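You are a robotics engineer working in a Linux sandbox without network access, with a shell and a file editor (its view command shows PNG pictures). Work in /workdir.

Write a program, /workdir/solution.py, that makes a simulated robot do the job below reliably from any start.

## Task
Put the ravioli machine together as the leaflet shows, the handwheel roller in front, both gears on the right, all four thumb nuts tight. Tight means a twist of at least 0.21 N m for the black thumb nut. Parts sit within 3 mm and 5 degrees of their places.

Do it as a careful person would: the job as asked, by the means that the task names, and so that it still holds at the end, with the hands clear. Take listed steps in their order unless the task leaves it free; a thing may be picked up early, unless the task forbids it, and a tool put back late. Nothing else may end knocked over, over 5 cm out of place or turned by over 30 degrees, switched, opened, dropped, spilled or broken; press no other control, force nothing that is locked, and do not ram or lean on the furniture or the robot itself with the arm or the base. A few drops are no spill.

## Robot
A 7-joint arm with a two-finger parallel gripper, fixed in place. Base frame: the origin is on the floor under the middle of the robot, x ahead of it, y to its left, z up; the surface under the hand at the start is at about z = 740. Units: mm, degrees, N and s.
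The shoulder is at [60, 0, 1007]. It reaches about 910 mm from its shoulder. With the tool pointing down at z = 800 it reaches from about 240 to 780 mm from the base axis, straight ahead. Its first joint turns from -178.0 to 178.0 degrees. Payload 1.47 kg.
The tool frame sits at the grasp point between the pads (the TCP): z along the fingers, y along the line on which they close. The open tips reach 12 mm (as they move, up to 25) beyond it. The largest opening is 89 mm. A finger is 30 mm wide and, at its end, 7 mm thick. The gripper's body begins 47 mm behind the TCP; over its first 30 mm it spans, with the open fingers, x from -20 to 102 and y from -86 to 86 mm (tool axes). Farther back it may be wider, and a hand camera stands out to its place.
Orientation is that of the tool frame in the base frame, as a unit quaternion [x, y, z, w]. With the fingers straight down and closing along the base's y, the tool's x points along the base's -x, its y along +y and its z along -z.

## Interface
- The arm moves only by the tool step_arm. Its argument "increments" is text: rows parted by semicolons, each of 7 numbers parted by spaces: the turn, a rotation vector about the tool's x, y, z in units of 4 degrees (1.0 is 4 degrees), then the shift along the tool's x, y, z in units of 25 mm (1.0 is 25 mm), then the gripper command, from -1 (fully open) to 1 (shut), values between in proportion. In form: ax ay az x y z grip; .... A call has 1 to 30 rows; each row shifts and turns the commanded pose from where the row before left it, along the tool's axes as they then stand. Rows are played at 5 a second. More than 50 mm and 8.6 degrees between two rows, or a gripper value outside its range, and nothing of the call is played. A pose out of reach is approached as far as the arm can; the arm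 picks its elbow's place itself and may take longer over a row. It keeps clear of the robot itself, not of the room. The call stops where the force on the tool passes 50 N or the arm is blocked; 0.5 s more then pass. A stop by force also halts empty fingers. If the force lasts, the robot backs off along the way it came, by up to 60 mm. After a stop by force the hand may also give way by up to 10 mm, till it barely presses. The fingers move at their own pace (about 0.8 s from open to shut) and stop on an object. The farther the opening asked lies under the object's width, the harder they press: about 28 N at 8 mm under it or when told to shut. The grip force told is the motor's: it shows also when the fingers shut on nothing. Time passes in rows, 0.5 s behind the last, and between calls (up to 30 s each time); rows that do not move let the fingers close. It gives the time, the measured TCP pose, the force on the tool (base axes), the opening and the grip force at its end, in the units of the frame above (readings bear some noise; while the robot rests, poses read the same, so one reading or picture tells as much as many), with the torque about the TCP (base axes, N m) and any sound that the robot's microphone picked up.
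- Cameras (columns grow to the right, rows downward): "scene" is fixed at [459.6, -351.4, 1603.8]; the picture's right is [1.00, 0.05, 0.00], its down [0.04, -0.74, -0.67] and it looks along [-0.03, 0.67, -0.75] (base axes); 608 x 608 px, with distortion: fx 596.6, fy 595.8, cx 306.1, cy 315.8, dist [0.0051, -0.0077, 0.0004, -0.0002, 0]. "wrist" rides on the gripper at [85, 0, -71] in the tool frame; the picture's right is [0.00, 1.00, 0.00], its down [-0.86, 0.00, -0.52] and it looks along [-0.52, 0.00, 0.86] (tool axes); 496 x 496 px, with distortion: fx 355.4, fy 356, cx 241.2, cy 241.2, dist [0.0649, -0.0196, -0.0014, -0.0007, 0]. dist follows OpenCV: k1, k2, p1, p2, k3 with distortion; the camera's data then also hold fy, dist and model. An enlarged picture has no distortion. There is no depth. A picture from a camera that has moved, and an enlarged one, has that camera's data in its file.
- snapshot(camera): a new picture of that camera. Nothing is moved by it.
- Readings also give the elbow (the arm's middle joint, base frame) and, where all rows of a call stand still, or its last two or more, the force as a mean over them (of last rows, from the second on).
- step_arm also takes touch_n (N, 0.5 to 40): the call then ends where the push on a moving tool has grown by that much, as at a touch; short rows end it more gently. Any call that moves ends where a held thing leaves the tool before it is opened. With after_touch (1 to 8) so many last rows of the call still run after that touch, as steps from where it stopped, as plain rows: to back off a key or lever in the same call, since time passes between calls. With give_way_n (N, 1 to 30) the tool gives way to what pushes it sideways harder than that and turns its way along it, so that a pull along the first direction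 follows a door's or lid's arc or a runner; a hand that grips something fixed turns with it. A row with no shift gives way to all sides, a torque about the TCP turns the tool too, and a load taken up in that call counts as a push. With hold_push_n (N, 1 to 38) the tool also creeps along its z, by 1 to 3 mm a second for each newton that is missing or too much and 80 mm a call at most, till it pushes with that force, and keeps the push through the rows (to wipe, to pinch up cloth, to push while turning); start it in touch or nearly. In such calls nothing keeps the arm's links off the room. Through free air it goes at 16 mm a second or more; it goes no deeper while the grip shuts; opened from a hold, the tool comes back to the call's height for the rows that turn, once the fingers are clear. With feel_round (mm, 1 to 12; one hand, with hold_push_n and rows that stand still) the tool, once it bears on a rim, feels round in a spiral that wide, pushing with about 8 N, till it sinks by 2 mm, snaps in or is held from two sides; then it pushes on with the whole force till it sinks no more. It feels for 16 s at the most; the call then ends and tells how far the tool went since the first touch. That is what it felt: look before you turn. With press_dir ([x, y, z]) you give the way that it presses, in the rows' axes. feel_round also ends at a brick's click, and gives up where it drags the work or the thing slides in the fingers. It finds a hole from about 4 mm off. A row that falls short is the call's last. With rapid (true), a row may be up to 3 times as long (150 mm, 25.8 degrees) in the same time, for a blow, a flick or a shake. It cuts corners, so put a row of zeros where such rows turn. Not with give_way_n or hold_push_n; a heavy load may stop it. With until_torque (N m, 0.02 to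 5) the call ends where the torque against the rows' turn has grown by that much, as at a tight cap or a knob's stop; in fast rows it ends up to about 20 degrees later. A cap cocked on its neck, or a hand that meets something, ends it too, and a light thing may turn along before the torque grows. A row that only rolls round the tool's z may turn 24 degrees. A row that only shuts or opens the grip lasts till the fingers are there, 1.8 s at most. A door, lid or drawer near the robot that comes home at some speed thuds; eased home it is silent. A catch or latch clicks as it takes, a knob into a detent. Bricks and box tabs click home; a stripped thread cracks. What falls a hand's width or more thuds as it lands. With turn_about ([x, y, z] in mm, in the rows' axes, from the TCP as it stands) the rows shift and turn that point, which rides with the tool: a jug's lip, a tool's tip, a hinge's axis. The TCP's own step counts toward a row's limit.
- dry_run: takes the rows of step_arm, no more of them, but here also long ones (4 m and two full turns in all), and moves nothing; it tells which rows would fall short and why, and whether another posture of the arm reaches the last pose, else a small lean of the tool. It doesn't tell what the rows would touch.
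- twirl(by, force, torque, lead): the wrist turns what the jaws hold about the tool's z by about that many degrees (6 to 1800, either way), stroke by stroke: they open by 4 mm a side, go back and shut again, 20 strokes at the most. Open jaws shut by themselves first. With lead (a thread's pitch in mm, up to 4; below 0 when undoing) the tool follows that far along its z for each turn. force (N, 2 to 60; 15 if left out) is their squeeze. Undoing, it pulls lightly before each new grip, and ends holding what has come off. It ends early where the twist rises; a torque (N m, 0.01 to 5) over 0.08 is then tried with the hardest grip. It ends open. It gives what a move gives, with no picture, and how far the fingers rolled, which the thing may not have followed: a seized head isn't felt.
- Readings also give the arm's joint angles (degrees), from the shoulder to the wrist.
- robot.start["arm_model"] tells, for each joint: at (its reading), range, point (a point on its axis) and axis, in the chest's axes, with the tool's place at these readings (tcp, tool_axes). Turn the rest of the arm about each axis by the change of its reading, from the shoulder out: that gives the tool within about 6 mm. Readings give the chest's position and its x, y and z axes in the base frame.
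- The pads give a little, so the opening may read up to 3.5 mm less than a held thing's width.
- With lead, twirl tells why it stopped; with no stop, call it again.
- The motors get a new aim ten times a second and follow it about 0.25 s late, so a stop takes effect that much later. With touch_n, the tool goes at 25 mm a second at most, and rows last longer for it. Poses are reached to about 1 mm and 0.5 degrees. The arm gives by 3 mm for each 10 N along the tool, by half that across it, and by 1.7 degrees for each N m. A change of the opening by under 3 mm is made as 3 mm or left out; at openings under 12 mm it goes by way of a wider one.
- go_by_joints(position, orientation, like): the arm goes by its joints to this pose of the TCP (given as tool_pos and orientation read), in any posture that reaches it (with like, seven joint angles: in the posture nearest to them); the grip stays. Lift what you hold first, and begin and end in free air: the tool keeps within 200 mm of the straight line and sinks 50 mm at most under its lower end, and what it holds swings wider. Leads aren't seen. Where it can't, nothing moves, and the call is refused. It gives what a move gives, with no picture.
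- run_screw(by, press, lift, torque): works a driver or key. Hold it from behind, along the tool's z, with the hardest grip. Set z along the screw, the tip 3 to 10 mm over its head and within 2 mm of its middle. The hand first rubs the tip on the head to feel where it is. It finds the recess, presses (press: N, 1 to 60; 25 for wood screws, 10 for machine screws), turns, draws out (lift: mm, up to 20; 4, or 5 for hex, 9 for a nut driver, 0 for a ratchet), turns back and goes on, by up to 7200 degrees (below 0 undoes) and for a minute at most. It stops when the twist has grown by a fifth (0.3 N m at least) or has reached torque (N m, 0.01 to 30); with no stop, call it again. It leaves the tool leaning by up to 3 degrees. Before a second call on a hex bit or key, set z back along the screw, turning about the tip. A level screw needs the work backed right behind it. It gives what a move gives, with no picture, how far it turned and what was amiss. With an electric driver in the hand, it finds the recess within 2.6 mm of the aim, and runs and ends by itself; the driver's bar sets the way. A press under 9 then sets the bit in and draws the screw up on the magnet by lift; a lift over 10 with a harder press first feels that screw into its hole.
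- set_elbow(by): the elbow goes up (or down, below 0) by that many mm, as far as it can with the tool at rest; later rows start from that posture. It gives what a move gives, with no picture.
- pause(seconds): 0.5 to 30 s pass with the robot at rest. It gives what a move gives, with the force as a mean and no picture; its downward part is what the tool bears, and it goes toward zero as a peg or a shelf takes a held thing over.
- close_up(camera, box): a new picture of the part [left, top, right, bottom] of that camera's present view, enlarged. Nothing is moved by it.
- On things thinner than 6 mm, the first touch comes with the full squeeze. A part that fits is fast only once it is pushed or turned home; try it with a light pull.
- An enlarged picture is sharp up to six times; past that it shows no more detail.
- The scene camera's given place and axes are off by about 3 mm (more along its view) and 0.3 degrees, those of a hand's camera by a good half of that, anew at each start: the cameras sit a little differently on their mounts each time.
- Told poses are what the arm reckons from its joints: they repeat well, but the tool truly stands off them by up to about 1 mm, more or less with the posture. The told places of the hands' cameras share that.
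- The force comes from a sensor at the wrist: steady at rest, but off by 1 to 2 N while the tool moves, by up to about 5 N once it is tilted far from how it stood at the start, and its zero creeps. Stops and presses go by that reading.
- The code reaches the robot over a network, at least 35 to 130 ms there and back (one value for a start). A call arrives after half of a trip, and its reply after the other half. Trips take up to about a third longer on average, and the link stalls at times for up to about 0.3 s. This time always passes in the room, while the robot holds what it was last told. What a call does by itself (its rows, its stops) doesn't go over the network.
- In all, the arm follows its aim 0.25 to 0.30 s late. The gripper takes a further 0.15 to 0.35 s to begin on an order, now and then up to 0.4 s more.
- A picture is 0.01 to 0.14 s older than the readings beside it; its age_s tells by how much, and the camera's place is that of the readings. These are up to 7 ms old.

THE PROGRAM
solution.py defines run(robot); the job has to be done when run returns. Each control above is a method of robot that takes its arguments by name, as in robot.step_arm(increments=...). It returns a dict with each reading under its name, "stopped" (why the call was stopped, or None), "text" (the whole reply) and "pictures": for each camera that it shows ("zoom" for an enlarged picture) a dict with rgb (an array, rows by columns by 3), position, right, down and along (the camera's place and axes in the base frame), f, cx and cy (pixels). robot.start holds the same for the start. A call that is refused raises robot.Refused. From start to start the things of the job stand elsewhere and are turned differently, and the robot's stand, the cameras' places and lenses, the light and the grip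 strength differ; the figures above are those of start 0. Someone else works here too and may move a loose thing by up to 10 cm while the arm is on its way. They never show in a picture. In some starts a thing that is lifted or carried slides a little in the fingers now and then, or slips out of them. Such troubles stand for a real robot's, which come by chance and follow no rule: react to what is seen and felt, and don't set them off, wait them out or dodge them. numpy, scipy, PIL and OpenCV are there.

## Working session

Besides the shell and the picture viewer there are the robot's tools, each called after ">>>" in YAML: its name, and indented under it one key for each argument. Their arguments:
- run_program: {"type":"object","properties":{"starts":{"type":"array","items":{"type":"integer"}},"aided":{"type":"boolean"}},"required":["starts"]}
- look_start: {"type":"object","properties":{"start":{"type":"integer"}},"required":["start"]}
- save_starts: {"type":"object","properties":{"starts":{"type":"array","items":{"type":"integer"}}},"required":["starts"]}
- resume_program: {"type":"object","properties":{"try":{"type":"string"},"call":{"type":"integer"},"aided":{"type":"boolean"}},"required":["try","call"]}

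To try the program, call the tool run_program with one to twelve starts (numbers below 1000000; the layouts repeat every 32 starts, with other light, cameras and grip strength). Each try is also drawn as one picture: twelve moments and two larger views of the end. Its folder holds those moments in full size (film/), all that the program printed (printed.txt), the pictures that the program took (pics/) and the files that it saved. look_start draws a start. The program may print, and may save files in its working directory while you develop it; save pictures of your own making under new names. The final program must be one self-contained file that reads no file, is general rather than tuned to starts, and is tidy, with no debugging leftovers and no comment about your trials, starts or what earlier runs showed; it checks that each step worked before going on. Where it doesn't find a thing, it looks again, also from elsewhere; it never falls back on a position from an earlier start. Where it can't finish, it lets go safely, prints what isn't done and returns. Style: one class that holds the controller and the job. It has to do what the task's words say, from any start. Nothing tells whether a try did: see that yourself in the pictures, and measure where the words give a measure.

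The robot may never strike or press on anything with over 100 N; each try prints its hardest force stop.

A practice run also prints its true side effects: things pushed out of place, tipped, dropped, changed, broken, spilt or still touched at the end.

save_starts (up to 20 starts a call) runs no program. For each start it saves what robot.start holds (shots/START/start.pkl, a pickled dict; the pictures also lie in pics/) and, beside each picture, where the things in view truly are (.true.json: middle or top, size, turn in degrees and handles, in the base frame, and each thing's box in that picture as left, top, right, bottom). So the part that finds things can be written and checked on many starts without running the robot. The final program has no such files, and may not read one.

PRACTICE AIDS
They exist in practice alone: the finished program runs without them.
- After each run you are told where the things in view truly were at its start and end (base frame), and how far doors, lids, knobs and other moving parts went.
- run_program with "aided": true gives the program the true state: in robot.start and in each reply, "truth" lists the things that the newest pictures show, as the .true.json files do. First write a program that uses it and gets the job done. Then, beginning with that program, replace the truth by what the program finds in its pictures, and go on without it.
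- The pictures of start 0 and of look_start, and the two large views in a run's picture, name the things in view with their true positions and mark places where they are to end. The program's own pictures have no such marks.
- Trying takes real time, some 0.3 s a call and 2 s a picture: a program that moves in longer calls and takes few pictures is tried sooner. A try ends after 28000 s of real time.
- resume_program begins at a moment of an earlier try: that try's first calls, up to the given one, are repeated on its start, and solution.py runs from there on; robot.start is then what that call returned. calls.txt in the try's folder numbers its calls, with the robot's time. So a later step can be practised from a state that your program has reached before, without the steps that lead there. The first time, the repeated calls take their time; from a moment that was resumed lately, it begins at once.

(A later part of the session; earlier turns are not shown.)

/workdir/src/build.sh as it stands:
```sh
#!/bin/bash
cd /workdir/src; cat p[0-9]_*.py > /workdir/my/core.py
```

```bash
cd /workdir; cat src/p5_kit.py src/p4_arm.py; cat my/devrun.py; cat my/lg
```

```text
# ---------------------------------------------------------------------------
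# The kit: how each thing lies, how it can be held, and where it goes

def spins(axis, count):
    return [turn(axis, 360 * index / count) for index in range(count)]


def pinch(edge, closing, entry, width, bites, offsets=(0,), steepest=60, cost=0.0, firm=True):
    """Grips on a body of this width, entered from the middle of one of its edges.  The fingers'
    foremost corner goes as deep as the bite; the first bite is the best.  A grip that is not
    firm will only do for moving the part to a better spot."""
    base = pose_of([np.cross(closing, entry), closing, entry], edge)
    pitches = range(-steepest, steepest + 1, 15)
    grips = []
    for bite, offset, pitch, flip in itertools.product(bites, offsets, pitches, spins(Z, 2)):
        sin = np.sin(np.radians(pitch))
        tips = base @ shift(offset + 15.5 * sin, 0, bite - 16 * abs(sin)) @ turn(Y, pitch) @ flip
        grips.append(Record(
            tool=tips @ shift(z=-fingertip(width)), width=width, firm=firm,
            cost=cost + abs(pitch) / 18 + abs(bite - bites[0]) / 6 + abs(offset) / 20))
    return grips


def roll_over(edge, down, aside, width):
    """Slanting grips to roll a part over one of its edges.  The fingers stay clear of the two
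    faces that meet there, which look down and aside."""
    grips = []
    for angle, flip in itertools.product(np.radians((30, 45, 60)), spins(Z, 2)):
        sin, cos, closing = np.sin(angle), np.cos(angle), np.cross(down, aside)
        entry = cos * down + sin * aside
        tips = edge - (2.5 + 16 * sin) * down - (2.5 + 16 * cos) * aside
        tool = pose_of([np.cross(closing, entry), closing, entry], tips) @ flip
        grips.append(Record(tool=tool @ shift(z=-fingertip(width)), width=width, firm=False, cost=3))
    return grips


def askew(size, rest, shallow=(4,)):
    """Grips from above, at any heading, on a block of this size that lies as rest says."""
    length, breadth, height = np.abs(rest[:3, :3]) @ size
    grips = []
    for spin in spins(Z, 24)[:12]:
        width = round(np.abs(spin[:2, 0]) @ (length, breadth))
        grips += pinch(apply(rest, size[2] / 2 * Z) + height / 2 * Z, spin[:3, 0], -Z, width,
                       height - np.array(shallow), cost=2, firm=False)
    for grip in grips:
        grip.tool = inverse(rest) @ grip.tool
    return grips


BEARING_RESTS = [np.eye(4), shift(z=22) @ turn(X, 180), shift(-11, 0, 12.5) @ turn(Y, 90),
                 shift(0, 11, 16.5) @ turn(X, 90)]
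NUT_RESTS = [np.eye(4), shift(z=19) @ turn(X, 180),
             shift(0, 12, 13.4) @ turn(X, 90) @ turn(Z, 22.5)]


def bearing_grips():
    grips = pinch(11 * Z + 16.5 * Y, X, -Y, 25, (19, 14), cost=1)
    grips += pinch(11 * Z + 12.5 * X, Y, -X, 33, (19,), cost=2)
    for edge, entry in ((22 * Z, -Z), (0 * Z, Z)):
        grips += pinch(edge, X, entry, 25, (14, 17, 11, 8)) + pinch(edge, Y, entry, 33, (17, 14))
        grips += roll_over(22 * Z - edge + 16.5 * Y, entry, Y, 25)
        grips += roll_over(22 * Z - edge + 12.5 * X, entry, X, 33)
    for rest in BEARING_RESTS:
        grips += askew((25, 33, 22), rest, (4, 9) if rest[2, 2] > 0.9 else (4,))
    return grips


def roller_grips():
    return pinch(0 * Z, Y, -Z, 52, (14, 9, 5), (0, -20, 20), 30)


def guard_grips():
    return (pinch(50 * Z, Y, -Z, 4, (12, 17, 9), (0, -25, 25, -50, 50))
            + pinch(25 * Z + 2 * Y, Z, -Y, 50, (3.2,), steepest=30, cost=4))


def bar_grips():
    return (pinch(12 * Z, X, -Z, 24, (8.5,), (0, -20, 20, -40, 40), 45)
            + pinch(28 * Z, Y, -Z, 8, (14,), steepest=45, cost=5))


def nut_grips():
    """The pads bear on two lobes each.  To be turned, a nut is held along its axis."""
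    closing, other = turn(Z, 22.5)[:3, :2].T
    on_its_side = askew((27, 27, 19), NUT_RESTS[2] @ turn(Z, -22.5))
    for grip in on_its_side:
        grip.tool = turn(Z, -22.5) @ grip.tool
    return (on_its_side + pinch(19 * Z, closing, -Z, 27, (15,), steepest=0)
            + pinch(19 * Z, closing, -Z, 27, (15, 11), firm=False)
            + pinch(0 * Z, closing, Z, 27, (15,), firm=False)
            + pinch(12 * Z + 13.4 * other, closing, -other, 27, (20,), cost=1, firm=False)
            + roll_over(13.4 * other, -Z, other, 27) + roll_over(19 * Z + 13.4 * other, Z, other, 27))


def pan_grips():
    return (pinch((0, 73.5, 20), Y, -Z, 3, (13, 16), (0, -20, 20, -40, 40), 45)
            + pinch((63.5, 0, 20), X, -Z, 3, (13, 16), (0, -20, 20, -40, 40), 45))


def hopper_grips():
    slant = unit((0, -11.5, -64.4))
    return (pinch(65 * Z, Y, -Z, 56, (20,), (0, -20, 20))
            + pinch((0, 26.5, 65), np.cross(X, slant), slant, 3, (18,), (0, -20, 20), cost=1)
            + pinch((51.5, 0, 65), X, -Z, 3, (15,), cost=2))


def kit(count, headings, cell, height=0, grips=(), twins=spins(Z, 2), rests=(np.eye(4),),
        squeeze=8, drop=0, landing=(0, 0, 0), rocks=(0,), button=None):
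    """count, headings, cell, height: how many there are, and how to search for them.
    twins: turns that leave the part as it is.  rests: how it can lie on the table.
    squeeze: how far under its width the jaws are told to go while they carry it.
    drop: how far it may slide into its seat after the fingers let go.
    landing: where it is let go, from its seat.  rocks: how the pads may lean to it.
    button: where a finger can press it down."""
    return Record(count=count, headings=headings, cell=cell, usual=shift(z=height), grips=grips,
                  twins=np.array(twins), rests=list(rests), squeeze=squeeze, drop=drop,
                  landing=shift(*landing), rocks=rocks, button=button)


def bearing_kit(**more):
    return kit(4, range(0, 180, 10), 1.5, grips=bearing_grips(), squeeze=4, rests=BEARING_RESTS,
               rocks=(0, -5, 5, -10, 10, -15, 15), **more)


def roller_kit():
    return kit(1, range(0, 360, 3), 2.5, 36, roller_grips(), spins(X, 48), [shift(z=26)], drop=3,
               button=(0, 0, 25))


KIT = {
    'leaflet': kit(1, range(-30, 31, 2), 4.0),
    'handwheel roller': roller_kit(),
    'plain roller': roller_kit(),
    'cradle': kit(1, range(0, 180, 3), 2.5),
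    'guard': kit(2, range(0, 180, 2), 2.0, 6, guard_grips(), drop=15, button=(0, 0, 49),
                 rocks=(0, -4, 4, -7, 7, -10, 10, -13, 13, -17, 17),
                 rests=[np.eye(4), shift(0, 25, 2) @ turn(X, 90)]),
    'rack': kit(1, range(0, 180, 4), 2.5),
    'pan': kit(1, range(0, 180, 3), 2.5, grips=pan_grips(), landing=(0, -22, 4)),
    'hopper': kit(1, range(0, 180, 3), 2.0, grips=hopper_grips()),
    'bar': kit(2, range(0, 180, 3), 2.0, grips=bar_grips(), button=(0, 0, 27)),
    'blue bearing': bearing_kit(drop=16, button=(0, 0, 21)),
    'white bearing': bearing_kit(),
    'nut': kit(4, range(0, 45, 11), 1.5, grips=nut_grips(), twins=spins(Z, 8), squeeze=4,
               landing=(0, 0, 8), rests=NUT_RESTS)}


def corners(y, z):
    return [shift(85 * side, y * end, z) for side in SIDES for end in (1, -1)]


# The leaflet's steps, in the frame's axes: x to the right, y to the back.
STEPS = [('pan', [shift(z=8)]),
         ('white bearing', corners(26.5, 76)),
         ('plain roller', [shift(0, 26.5, 98)]),
         ('handwheel roller', [shift(0, -26.5, 98)]),
         ('blue bearing', corners(26.5, 98)),
         ('guard', [shift(0, 60, 68), shift(0, -60, 68)]),
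         ('bar', [shift(-85, 0, 120), shift(85, 0, 120)]),
         ('nut', corners(60, 132)),
         ('hopper', [shift(z=132)])]

# ---------------------------------------------------------------------------
# The arm's kinematics, for many postures at once

def make_arm(start):
    model = start['arm_model']
    chest = pose_of(start['chest axes'], start['chest position'])
    arm = Record(at=np.array(model['at']), limits=np.array(model['range']),
                 points=apply(chest, model['point']), axes=unit(model['axis']) @ chest[:3, :3].T,
                 tool=tool_pose(start))
    arm.shoulder = arm.points[1]
    arm.links = np.linalg.norm(np.diff(arm.points[[1, 3, 5]], axis=0), axis=1)
    arm.stretch = arm.links.sum()
    return arm


def tool_pose(reply):
    return pose_of(Rotation.from_quat(reply['orientation']).as_matrix().T, reply['tool_pos'])


def forward(arm, joints):
    """Tool poses, and a point and the axis of each joint."""
    link = np.tile(np.eye(4), (len(joints), 1, 1))
    points, axes = [], []
    for point, axis, angle in zip(arm.points, arm.axes, np.radians(joints - arm.at).T):
        points.append(link[:, :3, :3] @ point + link[:, :3, 3])
        axes.append(link[:, :3, :3] @ axis)
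        twist = np.zeros((4, 4))
        twist[:3, :3], twist[:3, 3] = np.cross(np.eye(3), axis), np.cross(point, axis)
        link = link @ (np.eye(4) + np.sin(angle)[:, None, None] * twist
                       + (1 - np.cos(angle))[:, None, None] * (twist @ twist))
    return link @ arm.tool, np.stack(points, 1), np.stack(axes, 1)


def rough_postures(arm, poses):
    """Joint angles that would reach the poses if the tool leaned only in the arm's plane."""
    flange = poses[:, :3, 3] - 247 * poses[:, :3, 2] - arm.shoulder
    bearing = np.arctan2(flange[:, 1], flange[:, 0])
    outward = poses[:, 0, 2] * np.cos(bearing) + poses[:, 1, 2] * np.sin(bearing)
    lean = np.arctan2(outward, -poses[:, 2, 2])
    out = np.hypot(flange[:, 0], flange[:, 1]) - 76 * np.cos(lean)
    up = flange[:, 2] - 76 * np.sin(lean)
    upper, lower = arm.links
    bend = np.arccos(np.clip((out**2 + up**2 - upper**2 - lower**2) / (2 * upper * lower), -1, 0.97))
    shoulder = np.arctan2(out, up) - np.arctan2(lower * np.sin(bend), upper + lower * np.cos(bend))
    joints = np.zeros((len(poses), 7))
    joints[:, [0, 1, 3]] = np.degrees(np.c_[bearing, shoulder, bend]) + (0, -10, 23)
    joints[:, 5] = 180 - np.degrees(lean) - joints[:, 1] - joints[:, 3]
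    joints[:, 6] = np.degrees(bearing - np.arctan2(poses[:, 1, 1], poses[:, 0, 1])) - 90
    return joints


def postures(arm, poses):
    """Joint angles for the tool poses, with the elbow upright; NaN where there are none."""
    joints = rough_postures(arm, poses)
    free, busy = [0, 1, 3, 4, 5, 6], np.arange(len(poses))
    for _ in range(25):
        tool, points, axes = forward(arm, joints[busy])
        error = np.c_[poses[busy, :3, 3] - tool[:, :3, 3],
                      5 * rotation_vector(poses[busy] @ inverse(tool))]
        swept = np.radians(np.cross(axes, tool[:, None, :3, 3] - points))
        slope = np.concatenate([swept, 5 * axes], 2)[:, free]
        step = np.linalg.solve(slope @ slope.transpose(0, 2, 1) + 0.02 * np.eye(6),
                               slope @ error[..., None])[..., 0]
        joints[np.ix_(busy, free)] += step / np.maximum(1, np.abs(step).max(1, keepdims=True) / 25)
        busy = busy[np.abs(error).max(1) > 0.5]
        if not len(busy):
            break
    joints[:, 6] = (joints[:, 6] + 180) % 360 - 180
    joints[busy] = np.nan
    return joints


def stretch(arm, joints):
    """How far the wrist is from the shoulder."""
    return np.linalg.norm(forward(arm, joints)[1][:, 5] - arm.shoulder, axis=1)


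def strain(arm, joints):
    """How awkward each posture is; infinite where the arm should not take it."""
    known = np.nan_to_num(joints)
    reach = stretch(arm, known)
    _, shoulder, _, elbow, forearm, wrist, roll = known.T
    spare = np.minimum(known - arm.limits[:, 0], arm.limits[:, 1] - known)

    def beyond(value, easy, hard):
        return np.maximum((value - easy) / (hard - easy), 0) ** 2

    cost = np.abs(roll) / 200 + 2 * (
        beyond(np.abs(roll), 110, 160) + beyond(np.abs(forearm), 45, 110)
        + beyond(np.abs(wrist), 35, 10) + beyond(-wrist, 50, 85) + beyond(-shoulder, 30, 65)
        + beyond(elbow, 145, 170) + beyond(reach, arm.stretch - 50, arm.stretch - 10))
    fine = ((spare[:, :6].min(1) > 8) & (spare[:, 6] > 15) & (np.abs(forearm) < 125)
            & (reach < arm.stretch - 6) & ~np.isnan(joints).any(1))
    return np.where(fine, cost, np.inf)


def arm_spheres(arm, joints):
    """Spheres that cover the forearm and the wrist."""
    tool, points, _ = forward(arm, joints)
    elbow, wrist, top = points[:, 3], points[:, 5], tool[:, :3, 3] - 247 * tool[:, :3, 2]
    centres = [elbow + part * (wrist - elbow) for part in np.linspace(0, 1, 8)]
    return np.stack(centres + [(wrist + top) / 2, top], 1), np.array([70.0] * 8 + [60, 50])

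"""dev harness: logs every call and the key measures; optional short cuts"""
import sys; sys.path.insert(0,'/workdir/my')
import contextlib, traceback, time, pickle, importlib, os
import numpy as np, cv2
np.set_printoptions(precision=1,suppress=True,linewidth=220,floatmode='fixed')
KIND={'white lower bearing':'white bearing','blue upper bearing':'blue bearing','catch pan':'pan','yellow finger guard':'guard','clamp bar':'bar','filling hopper':'hopper','black thumb nut':'nut','plain roller':'plain roller','handwheel roller':'handwheel roller'}
SKIP=('time_s','tool_pos','orientation','wrist_force','torque','opening','gripper_force','joint angles','elbow','chest position','chest axes','truth','mean force','joints allow','stops so far')
def make(core,quick=0,resume=None,then=None):
    C=core
    def six(P): return '%s %s'%(P[:3,3],C.rotation_vector(P))
    mv=C.make_view
    def make_view(p,*a):
        v=mv(p,*a); v.rgb=p['rgb']; return v
    C.make_view=make_view
    class Dev(C.Assembler):
        n=0; npic=0; shots=[]
        def inF(s,P): return C.inverse(s.frame)@P if s.frame is not None else P
        def call(s,control,**a):
            s.n+=1; old=s.state
            try: return super().call(control,**a)
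            finally:
                r=s.state
                if control=='snapshot': s.npic+=1
                elif r is not old:
                    extra=[l for l in r['text'].split('\n') if not l.startswith(SKIP) and 'as much as was asked' not in l]
                    print('   #%d %.0fs %s%s %s F%s w%.1f%s %s'%(s.n,r['time_s'],control[:5],'t' if 'touch_n' in a else 'FEEL' if 'feel_round' in a else '',s.inF(s.tool)[:3,3],np.array(r['wrist_force']),r['opening'],' TOUCH' if 'as much as' in (r['stopped'] or '') else '',extra or ''))
                else: s.n-=1; print('REFUSED',control,np.array(a.get('like',[])),'from',np.array(s.state['joint angles']))
        def look(s):
            v=super().look(); v.n=s.n; s.last=v
            s.shots.append(dict(n=s.n,picture=s.state['pictures']['wrist'],tool=s.tool,opening=s.state['opening'],mount=s.mount,truth=s.state.get('truth'),frame=s.frame,
                things=[(t.kind,t.pose.copy(),t.placed,t is s.held) for t in s.things]))
            return v
        def true(s,kind,pose):
            T=[t for t in s.state.get('truth') or [] if KIND.get(t['name'])==kind]
            if not T: return ''
            c=C.apply(pose,(C.SHAPES[kind].hull[0].min(0)+C.SHAPES[kind].hull[0].max(0))/2)
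            t=min(T,key=lambda t:np.linalg.norm(t['centre']-c))
            return 'TRUE-ours %s tilt %s'%(s.frame[:3,:3].T@(t['centre']-c),t['tilt'])
        def note(s,name,things):
            v=s.last; k=2; im=cv2.resize(v.rgb[:,:,::-1],None,fx=k,fy=k,interpolation=cv2.INTER_CUBIC)
            for kind,pose,others in things:
                pts,_=C.visible_edges(v,C.SHAPES[kind],pose,others)
                if len(pts):
                    for x,y in (C.project(v,C.apply(pose,pts))[0]+0.5)*k-0.5: cv2.circle(im,(int(round(x)),int(round(y))),1,(0,255,0),-1)
            cv2.imwrite('n%03d_%s.jpg'%(s.n,name.replace(' ','')),im)
        def gather(s,views,area,upset,*a):
            old=list(s.things); t=time.process_time(); r=super().gather(views,area,upset,*a)
            new=[t for t in s.things if not any(t is o for o in old)]
            print('gather %d views %.0fs:'%(len(views),time.process_time()-t),' '.join('%s%s%s'%(t.kind[:3],s.inF(t.pose)[:3,3].round().astype(int),'' if t.pose[2,2]>.99 else 'up%s'%t.pose[2,:3]) for t in new),'lacking',[k for k in C.KIT if s.lacking(k)])
            if views and len(new)<6: s.note('gather',[(t.kind,t.pose,s.walls(t)) for t in new])
            return r
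        def measure_frame(s,pose):
            super().measure_frame(pose); print('frame',six(s.frame),'mount',six(s.mount))
        def install(s,kind,seat,doubt):
            keep={k:v for k,v in vars(s).items() if k not in('robot','last')}; keep['state']={k:v for k,v in s.state.items() if k!='pictures'}
            pickle.dump(keep,open('state_%03d.pkl'%s.n,'wb'))
            return super().install(kind,seat,doubt)
        def recover(s,kind,seat):
            s.call('snapshot',camera='scene')
            T=[t for t in s.state.get('truth') or [] if KIND.get(t['name'])==kind]
            print('RECOVER spot',C.apply(C.inverse(s.frame),s.spot),'truth',' '.join('%s/%s'%(C.apply(C.inverse(s.frame),t['centre']).round().astype(int),t['tilt']) for t in T))
            super().recover(kind,seat)
        def choose(s,parts,seat,doubt):
            t=time.process_time(); a,b,part=r=super().choose(parts,seat,doubt)
            print('== #%d %s -> %s  from %s w%d c%.1f tilt%.0f | %s drop %.1f tilt%.0f (%.0fs cpu)'%(s.n,part.kind,s.inF(seat)[:3,3],s.inF(part.pose)[:3,3],a.grip.width,a.grip.cost,np.degrees(np.arccos(min(1,-a.tool[2,2]))),'seat' if b.is_seat else 'STAGE',b.drop,np.degrees(np.arccos(min(1,-b.tool[2,2]))),time.process_time()-t))
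            return r
        def line_up(s,part,hold):
            old=part.pose; n=s.npic
            try: r=super().line_up(part,hold); return r
            finally:
                if s.npic>n:
                    print('line_up moved',six(C.inverse(old)@part.pose),'credit %.2f'%C.credit(part.kind,part.pose,[s.last],s.walls(part)),s.true(part.kind,part.pose))
                    s.note('line_'+part.kind,[(part.kind,part.pose,s.walls(part))])
        def sight_held(s,view):
            old=s.in_hand; super().sight_held(view); p=s.held
            d=C.shift(z=-18)@s.in_hand@C.inverse(old)@C.shift(z=18)
            print('in hand moved',six(d),'credit %.2f'%C.credit(p.kind,p.pose,[view],s.walls(p)),s.true(p.kind,p.pose))
            s.note('held_'+p.kind,[(p.kind,p.pose,s.walls(p)),('frame',s.frame,s.walls(s.things[0]))])
        def frame_error(s,view):
            e=super().frame_error(view); print('frame error',six(C.inverse(s.frame)@e@s.frame)); return e
        def sits(s,part,seat):
            if part.kind=='nut' and s.skipped: part.pose,part.placed=seat,True; return True
            sf=C.seat_fit
            def seat_fit(kind,at,views,others):
                sure,pose=r=sf(kind,at,views,others)
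                print('SEEN%d %s off'%(len(views),kind),six(C.inverse(at)@pose),'credit %.2f'%sure,s.true(kind,seat))
                s.note('seen_'+kind,[(kind,pose,others)]); return r
            C.seat_fit=seat_fit
            try: return super().sits(part,seat)
            finally: C.seat_fit=sf
        def tighten(s):
            s.skipped=sum(t.kind=='nut' and t.placed for t in s.things)>=4-quick
            if not s.skipped: return super().tighten()
            s.held=None; return True
    def run(robot):
        with open('log.txt','w',buffering=1) as f, contextlib.redirect_stdout(f):
            t=time.time()
            if resume:
                d=Dev.__new__(Dev); vars(d).update(pickle.load(open(resume,'rb'))); d.robot=robot; d.state={**d.state,**robot.start}
            else: d=Dev(robot)
            try: (then or Dev.assemble)(d)
            except C.Setback as e: print('GIVE UP',e)
            except Exception: traceback.print_exc(file=f)
            try: d.finish()
            except Exception: traceback.print_exc(file=f)
            print('END robot %.0fs wall %.0fs'%(d.state['time_s'],time.time()-t))
            pickle.dump(d.shots,open('shots.pkl','wb'))
    run.Dev=Dev
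    return run
#!/bin/bash
# lg RUN START [from [to]] : log lines (calls from..to) ; without from: summary
f=/workdir/runs/$1_start$2/log.txt
if [ "$3" = s ]; then awk '/^==/{last=$0} /Setback|REFUSED|heard|GIVE|END|Error|Not done|together|STAGE|FEEL/{ if(last!="" && $0!=last) print last; last=""; print}' $f | uniq | cut -c1-150 | head -${4:-24}
elif [ -z "$3" ]; then grep -vE "^   #|^frame error|^gather" $f | cut -c1-170
else awk -v a=$3 -v b=${4:-99999} '/^   #/{n=substr($1,2)+0} n>=a&&n<=b' $f | cut -c1-210; fi
```

```bash
cd /workdir/src && sh build.sh; cd ../my; (timeout 300 python3 mock1.py 2 > /tmp/m2.txt 2>&1 & timeout 300 python3 mock1.py 10 > /tmp/m10.txt 2>&1; wait); for n in 2 10; do tail -3 /tmp/m$n.txt; grep -E "Setback|GIVE|END|Error|Not done|together|Traceback" /tmp/mock/$n/log.txt | uniq -c | head; done
```

```text
     14 Setback: the pan is not where it was.
      1 GIVE UP a pan could not be put in
      1 Not done: pan, white bearing, white bearing, white bearing, white bearing, plain roller, handwheel roller, blue bearing, blue bearing, blue bearing, blue bearing, guard, guard, bar, bar, nut, nut, nut, nut, hopper.
      1 END robot 163s wall 9s
     14 Setback: the pan is not where it was.
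      1 GIVE UP a pan could not be put in
      1 Not done: pan, white bearing, white bearing, white bearing, white bearing, plain roller, handwheel roller, blue bearing, blue bearing, blue bearing, blue bearing, guard, guard, bar, bar, nut, nut, nut, nut, hopper.
      1 END robot 162s wall 10s
```

```bash
cd /workdir; cat src/p3_vision.py
```

```text
# ---------------------------------------------------------------------------
# Vision

def make_view(picture, camera, cover):
    """A picture with its edges and colours; cover holds the solids of the hand."""
    rgb = np.asarray(picture['rgb'], np.float32)
    soft = cv2.GaussianBlur(rgb, (0, 0), 0.8)
    tone = 100 * np.log(soft + 30)
    slopes = [cv2.Sobel(tone, -1, dx, 1 - dx, scale=1 / 8) for dx in (1, 0)]
    return Record(camera=camera, cover=cover, size=np.array(rgb.shape[1::-1]), slopes=slopes,
                  colours=colour_maps(soft), dist=picture.get('dist', np.zeros(5)),
                  focal=np.array([picture['f'], picture.get('fy', picture['f'])]),
                  centre=np.array([picture['cx'], picture['cy']]) - 0.5)


def colour_maps(rgb):
    """How much each pixel has of each colour, judged against the grey of the table."""
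    pixels = rgb[::4, ::4].reshape(-1, 3)
    grey = pixels[(np.ptp(pixels, axis=1) < 0.3 * pixels.max(1)) & (pixels.max(1) > 55)]
    red, green, blue = np.moveaxis(rgb / (np.median(grey, 0) if len(grey) else 128), 2, 0) + 0.05
    light = (red + green + blue) / 3

    def ramp(value, none, full):
        return np.clip((value - none) / (full - none), 0, 1).astype(np.float32)

    plain = ramp(np.abs(red - blue) / light, 0.6, 0.35)
    warm = ramp(green / red, 0.42, 0.55)
    return {'red': ramp(green / red, 0.62, 0.45) * ramp(blue / red, 0.7, 0.5),
            'blue': ramp(red / blue, 0.7, 0.5),
            'yellow': warm * ramp(blue / green, 0.68, 0.48),
            'wood': warm * ramp(blue / red, 0.75, 0.6),
            'white': plain * ramp(light, 1.0, 1.35),
            'black': plain * ramp(light, 0.9, 0.6)}


def project(view, points):
    """Pixels of the points, and which of them fall into the picture."""
    local = apply(inverse(view.camera), points)
    x, y = (local[:, :2] / np.maximum(local[:, 2:], 1)).T
    k1, k2, p1, p2, k3 = view.dist
    r2 = np.minimum(x * x + y * y, 1.5)
    gain = 1 + r2 * (k1 + r2 * (k2 + r2 * k3))
    pixels = np.c_[x * gain + 2 * p1 * x * y + p2 * (r2 + 2 * x * x),
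                   y * gain + 2 * p2 * x * y + p1 * (r2 + 2 * y * y)] * view.focal + view.centre
    return pixels, (local[:, 2] > 20) & ((pixels > 4) & (pixels < view.size - 5)).all(1)


def ray(view, pixel):
    return unit(view.camera[:3, :3] @ np.r_[(pixel - view.centre) / view.focal, 1])


def pick(image, pixels):
    pixels = np.asarray(pixels, np.float32)
    return cv2.remap(image, pixels[..., 0], pixels[..., 1], cv2.INTER_LINEAR,
                     borderMode=cv2.BORDER_REPLICATE)


def outline(form, eye):
    """Edge points of a shape that it does not hide itself, seen from the eye (its own axes)."""
    points, ways = [form.points], [form.ways]
    for start, end, radius in form.tubes:
        axis = unit(np.subtract(end, start))
        toward = np.cross(np.cross(axis, eye - start), axis)
        lean = min(radius / (np.linalg.norm(toward) + 1e-9), 1)
        for side in SIDES:
            out = unit(toward) * lean + side * np.cross(axis, unit(toward)) * np.sqrt(1 - lean ** 2)
            more = samples(np.array([[start, end]]) + radius * out, form.spacing)
            points.append(more[0])
            ways.append(more[1])
    points, ways = np.vstack(points), np.vstack(ways)
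    keep = ~hidden(form.walls, points, eye, -0.5) & (np.abs((unit(eye - points) * ways).sum(1)) < 0.97)
    return points[keep], ways[keep]


def in_sight(view, points, others):
    seen = project(view, points)[1]
    eye = view.camera[:3, 3]
    seen[seen] = ~(hidden(view.cover, points[seen], eye, 1.0) | hidden(others, points[seen], eye, -0.3))
    return seen


def in_the_way(view, form, pose, solids):
    """Those of the solids that could hide a part of the shape."""
    eye = view.camera[:3, 3]
    middle = apply(pose, form.points.mean(0))
    size = np.linalg.norm(form.points - form.points.mean(0), axis=1).max()
    way = middle - eye
    part = np.clip((solids[:, :3] - eye) @ way / (way @ way), 0, 1)
    off = np.linalg.norm(solids[:, :3] - eye - part[:, None] * way, axis=1)
    return solids[off < size + np.linalg.norm(solids[:, 12:15], axis=1)]


def visible_edges(view, form, pose, others):
    points, ways = outline(form, apply(inverse(pose), view.camera[:3, 3]))
    seen = in_sight(view, apply(pose, points), in_the_way(view, form, pose, others))
    return points[seen], ways[seen]


def edge_offsets(view, points, ways, reach):
    """For each edge point: how many pixels away the picture has such an edge, how sure
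    that is, and the pixels per mm that a move of the point makes toward it."""
    pixels = project(view, points)[0]
    tangent = unit(project(view, points + 0.2 * ways)[0] - pixels)
    normal = np.c_[-tangent[:, 1], tangent[:, 0]]
    steps = np.arange(-reach - 0.5, reach + 0.6, 0.5)
    line = pixels[:, None] + normal[:, None] * steps[:, None]
    gx, gy = (pick(slope, line) for slope in view.slopes)
    across, lengthwise = (np.linalg.norm(gx * way[:, None, :1] + gy * way[:, None, 1:], axis=2)
                          for way in (normal, tangent))
    strength = np.maximum(across - 1.2 * lengthwise, 0)[:, 1:-1]
    peak = (across[:, 1:-1] >= across[:, 2:]) & (across[:, 1:-1] > across[:, :-2])
    merit = peak * np.sqrt(strength) * np.exp(-(steps[1:-1] / reach) ** 2)
    rows, best = np.arange(len(points)), merit.argmax(1)
    before, at, after = (across[rows, best + k] for k in range(3))
    offset = steps[best + 1] + 0.25 * np.clip((before - after) / np.minimum(before - 2 * at + after, -1e-6), -2, 2)
    sure = np.clip((strength * peak)[rows, best] / 6 - 0.25, 0, 1)
    local = apply(inverse(view.camera), points)
    pull = np.c_[normal, -(normal * local[:, :2]).sum(1) / local[:, 2]] * view.focal[0] / local[:, 2:]
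    return offset, sure, pull @ view.camera[:3, :3].T


def sensitivity(points, pull, basis):
    """Pixels per mm and per degree of a move along and about the axes of the basis."""
    spin = np.radians(np.cross(points - basis[:3, 3], pull))
    return np.c_[pull @ basis[:3, :3], spin @ basis[:3, :3]]


def nudge(step):
    return shift(*step[:3]) @ turn(step[3:], 1)


def robust_step(rows, offsets, sure, stiffness, so_far, reach):
    """The least-squares step, with little weight on edges that belong to something else."""
    step = np.zeros(len(stiffness))
    for scale in np.maximum(0.5, reach * 0.6 ** np.arange(1, 7)):
        weight = sure / (1 + ((offsets - rows @ step) / scale) ** 2)
        step = np.linalg.solve(rows.T @ (rows * weight[:, None]) + np.diag(stiffness),
                               rows.T @ (weight * offsets) - stiffness * so_far)
    return step


def fit(form, pose, views, others, slack, basis=None, reaches=(6, 4, 3, 2, 2)):
    """Fit a shape to the pictures.  slack tells how far it may be off along and about the
    axes of the basis (the base's axes at its origin, if left out)."""
    basis = shift(*pose[:3, 3]) if basis is None else basis
    in_basis = inverse(basis) @ pose
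    stiffness = 3 / np.maximum(slack, 1e-3) ** 2
    total = np.zeros(6)
    for count, reach in enumerate(reaches):
        if count in (0, 2):
            edges = [(view, *visible_edges(view, form, pose, others)) for view in views]
        found = []
        for view, points, ways in edges:
            if len(points):
                points = apply(pose, points)
                offsets, sure, pull = edge_offsets(view, points, ways @ pose[:3, :3].T, reach)
                found.append((sensitivity(points, pull, basis @ shift(*total[:3])), offsets, sure))
        if not found:
            break
        total += robust_step(*map(np.concatenate, zip(*found)), stiffness, total, reach)
        pose = basis @ nudge(total) @ in_basis
    return pose


def balance(ways):
    """Weights that let the few edges across a long part count beside the many along it."""
    group = np.abs(ways).argmax(1)
    weights = (np.bincount(group)[group] + 0.03 * len(ways)) ** -0.6
    return weights / weights.mean()


def judge(form, pose, views, others):
    """How well the pictures bear out a shape at this pose: the share of its edges and of its
    colours that is there, and how much of it is in sight (1 for a whole view from above)."""
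    edges, colours = [np.empty(0)], [np.empty(0)]
    for view in views:
        points, ways = visible_edges(view, form, pose, others)
        if not len(points):
            continue
        offsets, sure, pull = edge_offsets(view, apply(pose, points), ways @ pose[:3, :3].T, 3)
        allowed = np.maximum(1.2, 0.7 * np.linalg.norm(pull, axis=1))
        edges.append(balance(ways) * sure * np.exp(-0.5 * (offsets / allowed) ** 2))
        eye = apply(inverse(pose), view.camera[:3, 3])
        for name, skin in form.skins.items():
            skin = apply(pose, skin[~hidden(form.walls, skin, eye, -1.2)])
            skin = skin[in_sight(view, skin, in_the_way(view, form, pose, others))]
            if len(skin):
                colours.append(pick(view.colours[name], project(view, skin)[0][:, None])[:, 0])
    edges, colours = np.concatenate(edges), np.concatenate(colours)
    return Record(edges=edges.sum() / max(len(edges), 1),
                  colour=colours.mean() if len(colours) else 1.0,
                  seen=len(edges) / len(outline(form, 500 * Z)[0]))


def open_pixels(view, others):
    """1 where neither the hand nor one of the other solids is in the picture."""
    mask = np.ones(view.size[::-1], np.float32)
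    for solid in np.vstack([view.cover, others]):
        corners = surface(solid, solid[12] if solid[15] else 200, -0.5)
        corners = corners[apply(inverse(view.camera), corners)[:, 2] > 15]
        if len(corners) > 2:
            pixels = np.clip(project(view, corners)[0], -4000, 4000)
            cv2.fillConvexPoly(mask, cv2.convexHull(pixels.round().astype(np.int32)), 0)
    return mask


BINS = 12


def evidence(views, masks, grid, colours):
    """For a level grid of points: how much the pictures show an edge running each of BINS
    ways there, and each of the colours."""
    size = grid.shape[:2]
    total, weight = np.zeros((BINS + len(colours), *size), np.float32), np.zeros(size, np.float32)
    angles = np.arange(BINS) * np.pi / BINS
    for view, mask in zip(views, masks):
        pixels, inside = project(view, grid.reshape(-1, 3))
        pixels, inside = pixels.reshape(*size, 2).astype(np.float32), inside.reshape(size)
        seen = pick(mask, pixels) * inside
        if not seen.any():
            continue
        gx, gy = (pick(slope, pixels) for slope in view.slopes)
        per_y, per_x = (unit(step).astype(np.float32) for step in np.gradient(pixels, axis=(0, 1)))
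        dx, dy = (gx * per[..., :1] + gy * per[..., 1:] for per in (per_x, per_y))
        xx, xy, yy = (dx * dx).sum(2), (dx * dy).sum(2), (dy * dy).sum(2)
        power = xx + yy + 1e-6
        sure = np.clip(np.sqrt(power) / 7 - 0.25, 0, 1)
        for index, angle in enumerate(angles):
            sin, cos = np.float32(np.sin(angle)), np.float32(np.cos(angle))
            share = (xx * sin * sin - 2 * xy * sin * cos + yy * cos * cos) / power
            total[index] += seen * sure * np.clip(5 * share - 3.7, 0, 1)
        for index, name in enumerate(colours):
            total[BINS + index] += seen * pick(view.colours[name], pixels)
        weight += seen
    total /= weight + 0.1
    clutter = total[:BINS].mean(0)
    for layer in total[:BINS]:
        layer[:] = cv2.dilate(layer, np.ones((2, 2))) * 0.5 + 0.5 * cv2.dilate(layer, np.ones((3, 3))) - 0.7 * clutter
    return total


def probes_of(form, rest):
    """What to look for where: (point, an edge's heading or a colour's name, weight).
    Around a coloured body, its colour counts against it."""
    eye = apply(inverse(rest), 3000 * Z)
    points, ways = outline(form, eye)
    points, ways = apply(rest, points), ways @ rest[:3, :3].T
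    flat = np.flatnonzero(np.abs(ways[:, 2]) < 0.5)
    shares = np.cumsum(balance(ways[flat])) / len(flat)
    chosen = flat[np.searchsorted(shares, np.linspace(0.005, 0.995, 100))]
    probes = [(points[index], np.arctan2(ways[index, 1], ways[index, 0]), times / 100)
              for index, times in zip(*np.unique(chosen, return_counts=True))]
    skins = {name: apply(rest, skin[~hidden(form.walls, skin, eye, -1.2)])
             for name, skin in form.skins.items()}
    for name, skin in skins.items():
        if len(skin):
            weight = 0.5 * len(skin) / sum(map(len, skins.values()))
            some = skin[::max(1, len(skin) // 25)]
            probes += [(point, name, weight / len(some)) for point in some]
            xs, ys, _ = np.linspace(skin.min(0) - 9, skin.max(0) + 9, 3).T
            probes += [(np.array([xs[i], ys[j], skin[:, 2].max()]), name, -weight / 10)
                       for i, j in np.ndindex(3, 3) if (i, j) != (1, 1)]
    return probes


def search(form, rest, views, others, area, headings, count, cell):
    """The likeliest poses of a shape that lies as rest says.  area is a pose on the table
    with the limits of x and y in its axes."""
    origin, *limits = area
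    probes, names = probes_of(form, rest), list(form.skins)
    rim = int(max(np.hypot(*point[:2]) for point, _, _ in probes) / cell) + 2
    x, y = (low + cell * np.arange(-rim, (high - low) // cell + rim + 1) for low, high in limits)
    plane = apply(origin, np.stack(np.broadcast_arrays(x, y[:, None], 0), -1))
    masks = [open_pixels(view, others) for view in views]
    heights = np.array([point[2] for point, _, _ in probes])
    storeys = np.round(heights / (2.5 * cell))
    layers = {storey: evidence(views, masks, plane + heights[storeys == storey].mean() * Z, names)
              for storey in set(storeys)}

    rows, columns = len(y) - 2 * rim, len(x) - 2 * rim
    best, best_heading = np.full((rows, columns), -1, np.float32), np.zeros((rows, columns))
    for heading in headings:
        spin = turn(Z, heading)[:2, :2] / cell
        score = np.zeros((rows, columns), np.float32)
        for (point, what, weight), storey in zip(probes, storeys):
            index = (BINS + names.index(what) if isinstance(what, str)
                     else round((what + np.radians(heading)) / np.pi * BINS) % BINS)
            column, row = (round(value) + rim for value in spin @ point[:2])
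            cv2.scaleAdd(layers[storey][index, row:row + rows, column:column + columns],
                         weight, score, score)
        best_heading[score > best] = heading
        best = np.maximum(best, score)

    found = []
    for _ in range(count):
        row, column = np.unravel_index(best.argmax(), best.shape)
        found.append((best[row, column], origin @ shift(x[column + rim], y[row + rim])
                      @ turn(Z, best_heading[row, column]) @ rest))
        cv2.circle(best, (int(column), int(row)), 6, -1, -1)
    return found


def calibrate(frame, views):
    """The frame's pose and the error of the camera's mount, from views on all sides."""
    form, total = SHAPES['frame'], np.zeros(12)
    stiffness = 3 / np.array([20, 20, 0.05, 0.001, 0.001, 5, 2, 2, 2, 0.25, 0.25, 0.25]) ** 2
    pose = frame
    for reach in (6, 4, 3, 2, 2, 2):
        found = []
        for view in views:
            view = Record(**{**vars(view), 'camera': view.camera @ nudge(total[6:])})
            points, ways = visible_edges(view, form, pose, np.empty((0, 16)))
            points = apply(pose, points)
            offsets, sure, pull = edge_offsets(view, points, ways @ pose[:3, :3].T, reach)
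            found.append((np.c_[sensitivity(points, pull, pose), -sensitivity(points, pull, view.camera)],
                          offsets, sure))
        total += robust_step(*map(np.concatenate, zip(*found)), stiffness, total, reach)
        pose = frame @ nudge(total[:6])
    return pose, nudge(total[6:])
```

```bash
cd /workdir/my; cat mock1.py; head -30 /tmp/mock/2/log.txt | cut -c1-200; cat t16.py
```

```text
import os,sys; sys.path.insert(0,'/workdir/my')
import core, devrun, t10
from core import *
import pickle
n=int(sys.argv[1]); os.makedirs(f'/tmp/mock/{n}',exist_ok=True); os.chdir(f'/tmp/mock/{n}')
start=pickle.load(open(f'/workdir/shots/{n}/start.pkl','rb')); T,F=t10.layout(n); T[0].placed=True
arm=make_arm(start); cam=inverse(tool_pose(start))@camera_pose(start['pictures']['wrist'])
class R:
    class Refused(Exception): pass
    def __init__(s): s.start=start; s.P=tool_pose(start); s.q=start['joint angles']; s.w=88; s.t=0; s.want=0
    def rep(s,**k):
        return {'tool_pos':s.P[:3,3].tolist(),'orientation':Rotation.from_matrix(s.P[:3,:3]).as_quat().tolist(),'joint angles':list(s.q),'time_s':s.t,'stopped':None,'text':'','opening':s.w,'wrist_force':[0,0,0],**k}
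    def go_by_joints(s,position,orientation,like):
        s.P=tool_pose({'tool_pos':position,'orientation':orientation}); s.t+=1.2+np.abs(np.array(like)-s.q).max()/55; s.q=like; return s.rep()
    def step_arm(s,increments,touch_n=None,**k):
        rows=[np.array(r.split(),float) for r in increments.split(';')]; assert len(rows)<=30
        for r in rows:
            assert np.linalg.norm(r[3:6])<=2 and np.linalg.norm(r[:3])*4<=8.6 and abs(r[6])<=1
            s.P=s.P@shift(*r[3:6]*25)@turn(r[:3]*4,1); s.t+=max(0.2,np.linalg.norm(r[3:6]) if touch_n else 0)
        s.w=max(44.4*(1-r[6]),s.want); s.t+=0.5
        q=postures(arm,s.P[None])[0]; assert not np.isnan(q).any(); s.q=q
        return s.rep()
    def snapshot(s,camera):
        c=s.P@cam; p=dict(start['pictures']['wrist'],position=c[:3,3],right=c[:3,0],down=c[:3,1],along=c[:3,2])
        return s.rep(pictures={'wrist':p,'scene':start['pictures']['scene']})
    def twirl(s,**k): s.w=43; return s.rep(text='rose to the torque',**{'fingers rolled':1})
core.best_fit=lambda kind,starts,*a,**k:(0.5,starts[0])
core.refit=lambda thing,*a:(0.5,thing.pose)
core.fit=lambda form,pose,*a,**k:pose
core.calibrate=lambda p,v:(F,np.eye(4))
core.search=lambda *a:[(1,F)]
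core.find=lambda kind,count,*a:[t for t in T if t.kind==kind and not any(t is o for o in a[2])]
run=devrun.make(core); r=R(); take=run.Dev.take; fa=run.Dev.let_go
def tk(s,part,hold): r.want=hold.grip.width; take(s,part,hold)
for t in T: t.pushed=False
def lg(s,*a): fa(s,*a); r.want=0
run.Dev.take=tk; run.Dev.let_go=lg; run.Dev.note=lambda *a:None
run(r)
   #2 2s go_by [ 503.7  345.7 1114.4] F[0 0 0] w88.0 ['']
   #4 4s go_by [ 586.0  368.8 1009.1] F[0 0 0] w88.0 ['']
   #6 7s go_by [ 496.5  424.6 1011.4] F[0 0 0] w88.0 ['']
   #8 12s go_by [ 511.6  333.0 1009.1] F[0 0 0] w88.0 ['']
   #10 15s go_by [442.1 272.0 957.3] F[0 0 0] w88.0 ['']
frame [530.9 388.2 740.0] [ -0.0  -0.0 -45.1] mount [0.0 0.0 0.0] [0.0 0.0 0.0]
   #12 18s go_by [-413.3  -24.5  324.4] F[0 0 0] w88.0 ['']
   #14 20s go_by [-209.2  -34.6  324.4] F[0 0 0] w88.0 ['']
   #16 22s go_by [  -7.9 -145.4  324.4] F[0 0 0] w88.0 ['']
   #18 23s go_by [212.1 -35.4 324.4] F[0 0 0] w88.0 ['']
   #20 25s go_by [415.5 -26.7 324.4] F[0 0 0] w88.0 ['']
gather 5 views 0s: lea[ 20 227   0] han[-258   33   36] pla[-272  112   36] cra[-264   73    0] gua[298  36   6] gua[288  -3   6] rac[293  16   0] pan[ 375 -140    0] hop[319 176   0] bar[ 212 -158   
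== #21 pan -> [0.0 0.0 8.0]  from [ 375.4 -140.4   -0.0] w3 c0.0 tilt0 | seat drop 0.0 tilt0 (0s cpu)
   #22 26s step_ [415.5 -26.7 324.4] F[0 0 0] w20.0 ['']
   #23 27s go_by [ 418.5 -199.9  121.3] F[0 0 0] w20.0 ['']
line_up moved [0.0 0.0 0.0] [ -0.0   0.0 180.0] credit 0.04 
Setback: the pan is not where it was.
RECOVER spot [ 375.4 -140.4   -0.0] truth 
   #26 29s go_by [ 384.4 -133.4  237.0] F[0 0 0] w20.0 ['']
   #27 30s step_ [ 384.4 -133.4  237.0] F[0 0 0] w88.0 ['']
   #29 33s go_by [ 360.2 -157.3  236.1] F[0 0 0] w88.0 ['']
gather 2 views 0s:  lacking []
== #30 pan -> [0.0 0.0 8.0]  from [ 375.4 -140.4   -0.0] w3 c0.0 tilt0 | seat drop 0.0 tilt0 (0s cpu)
   #31 34s step_ [ 360.2 -157.3  236.1] F[0 0 0] w20.0 ['']
   #32 37s go_by [ 418.5 -199.9  121.3] F[0 0 0] w20.0 ['']
line_up moved [ 0.0 -0.0  0.0] [ 0.0  0.0 -0.0] credit 0.04 
Setback: the pan is not where it was.
RECOVER spot [ 375.4 -140.4   -0.0] truth 
   #35 39s go_by [ 384.4 -133.4  237.0] F[0 0 0] w20.0 ['']
   #36 39s step_ [ 384.4 -133.4  237.0] F[0 0 0] w88.0 ['']
import sys; sys.path.insert(0,'/workdir/my')
import pickle, numpy as np, core as C
np.set_printoptions(precision=1,suppress=True,linewidth=200)
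def load(run,n):
    d=C.Assembler.__new__(C.Assembler); vars(d).update(pickle.load(open(f'/workdir/runs/{run}/state_{n:03d}.pkl','rb'))); d.arm.links=np.linalg.norm(np.diff(d.arm.points[[1,3,5]],axis=0),axis=1); return d
if __name__=='__main__':
    import glob
    f=sorted(glob.glob('/workdir/runs/024_start0/state_*'))[-1]; d=load('024_start0',int(f[-7:-4]))
    q=np.array(d.state['joint angles']); print(q, d.tool[:3,3], d.arm.shoulder, d.arm.limits.T)
    solids=np.vstack([d.obstacles(),C.FLOOR]); hull=d.hull(d.opening)
    print('gap',C.gaps_at(solids,hull,[d.tool]),'arm',C.clearances(solids,*C.arm_spheres(d.arm,q[None])), C.postures(d.arm,d.tool[None]))
    for e in C.exits(d.arm,solids,hull,d.tool): print(e.length,e.joints,e.easy,C.clearances(solids,*C.arm_spheres(d.arm,e.joints[None])))
```

```bash
cd /workdir/my; sed -i 's/^core.refit=.*/core.refit=lambda thing,*a:(0.5,thing.pose); core.credit=lambda *a:0.5/' mock1.py; (timeout 400 python3 mock1.py 2 > /tmp/m2.txt 2>&1 & timeout 400 python3 mock1.py 10 > /tmp/m10.txt 2>&1; wait); for n in 2 10; do tail -3 /tmp/m$n.txt; grep -E "Setback|GIVE|END|Error|Not done|together|Traceback" /tmp/mock/$n/log.txt | uniq -c | head; done
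```

```text
      1 The machine is put together.
      1 END robot 655s wall 92s
      1 The machine is put together.
      1 END robot 634s wall 78s
```

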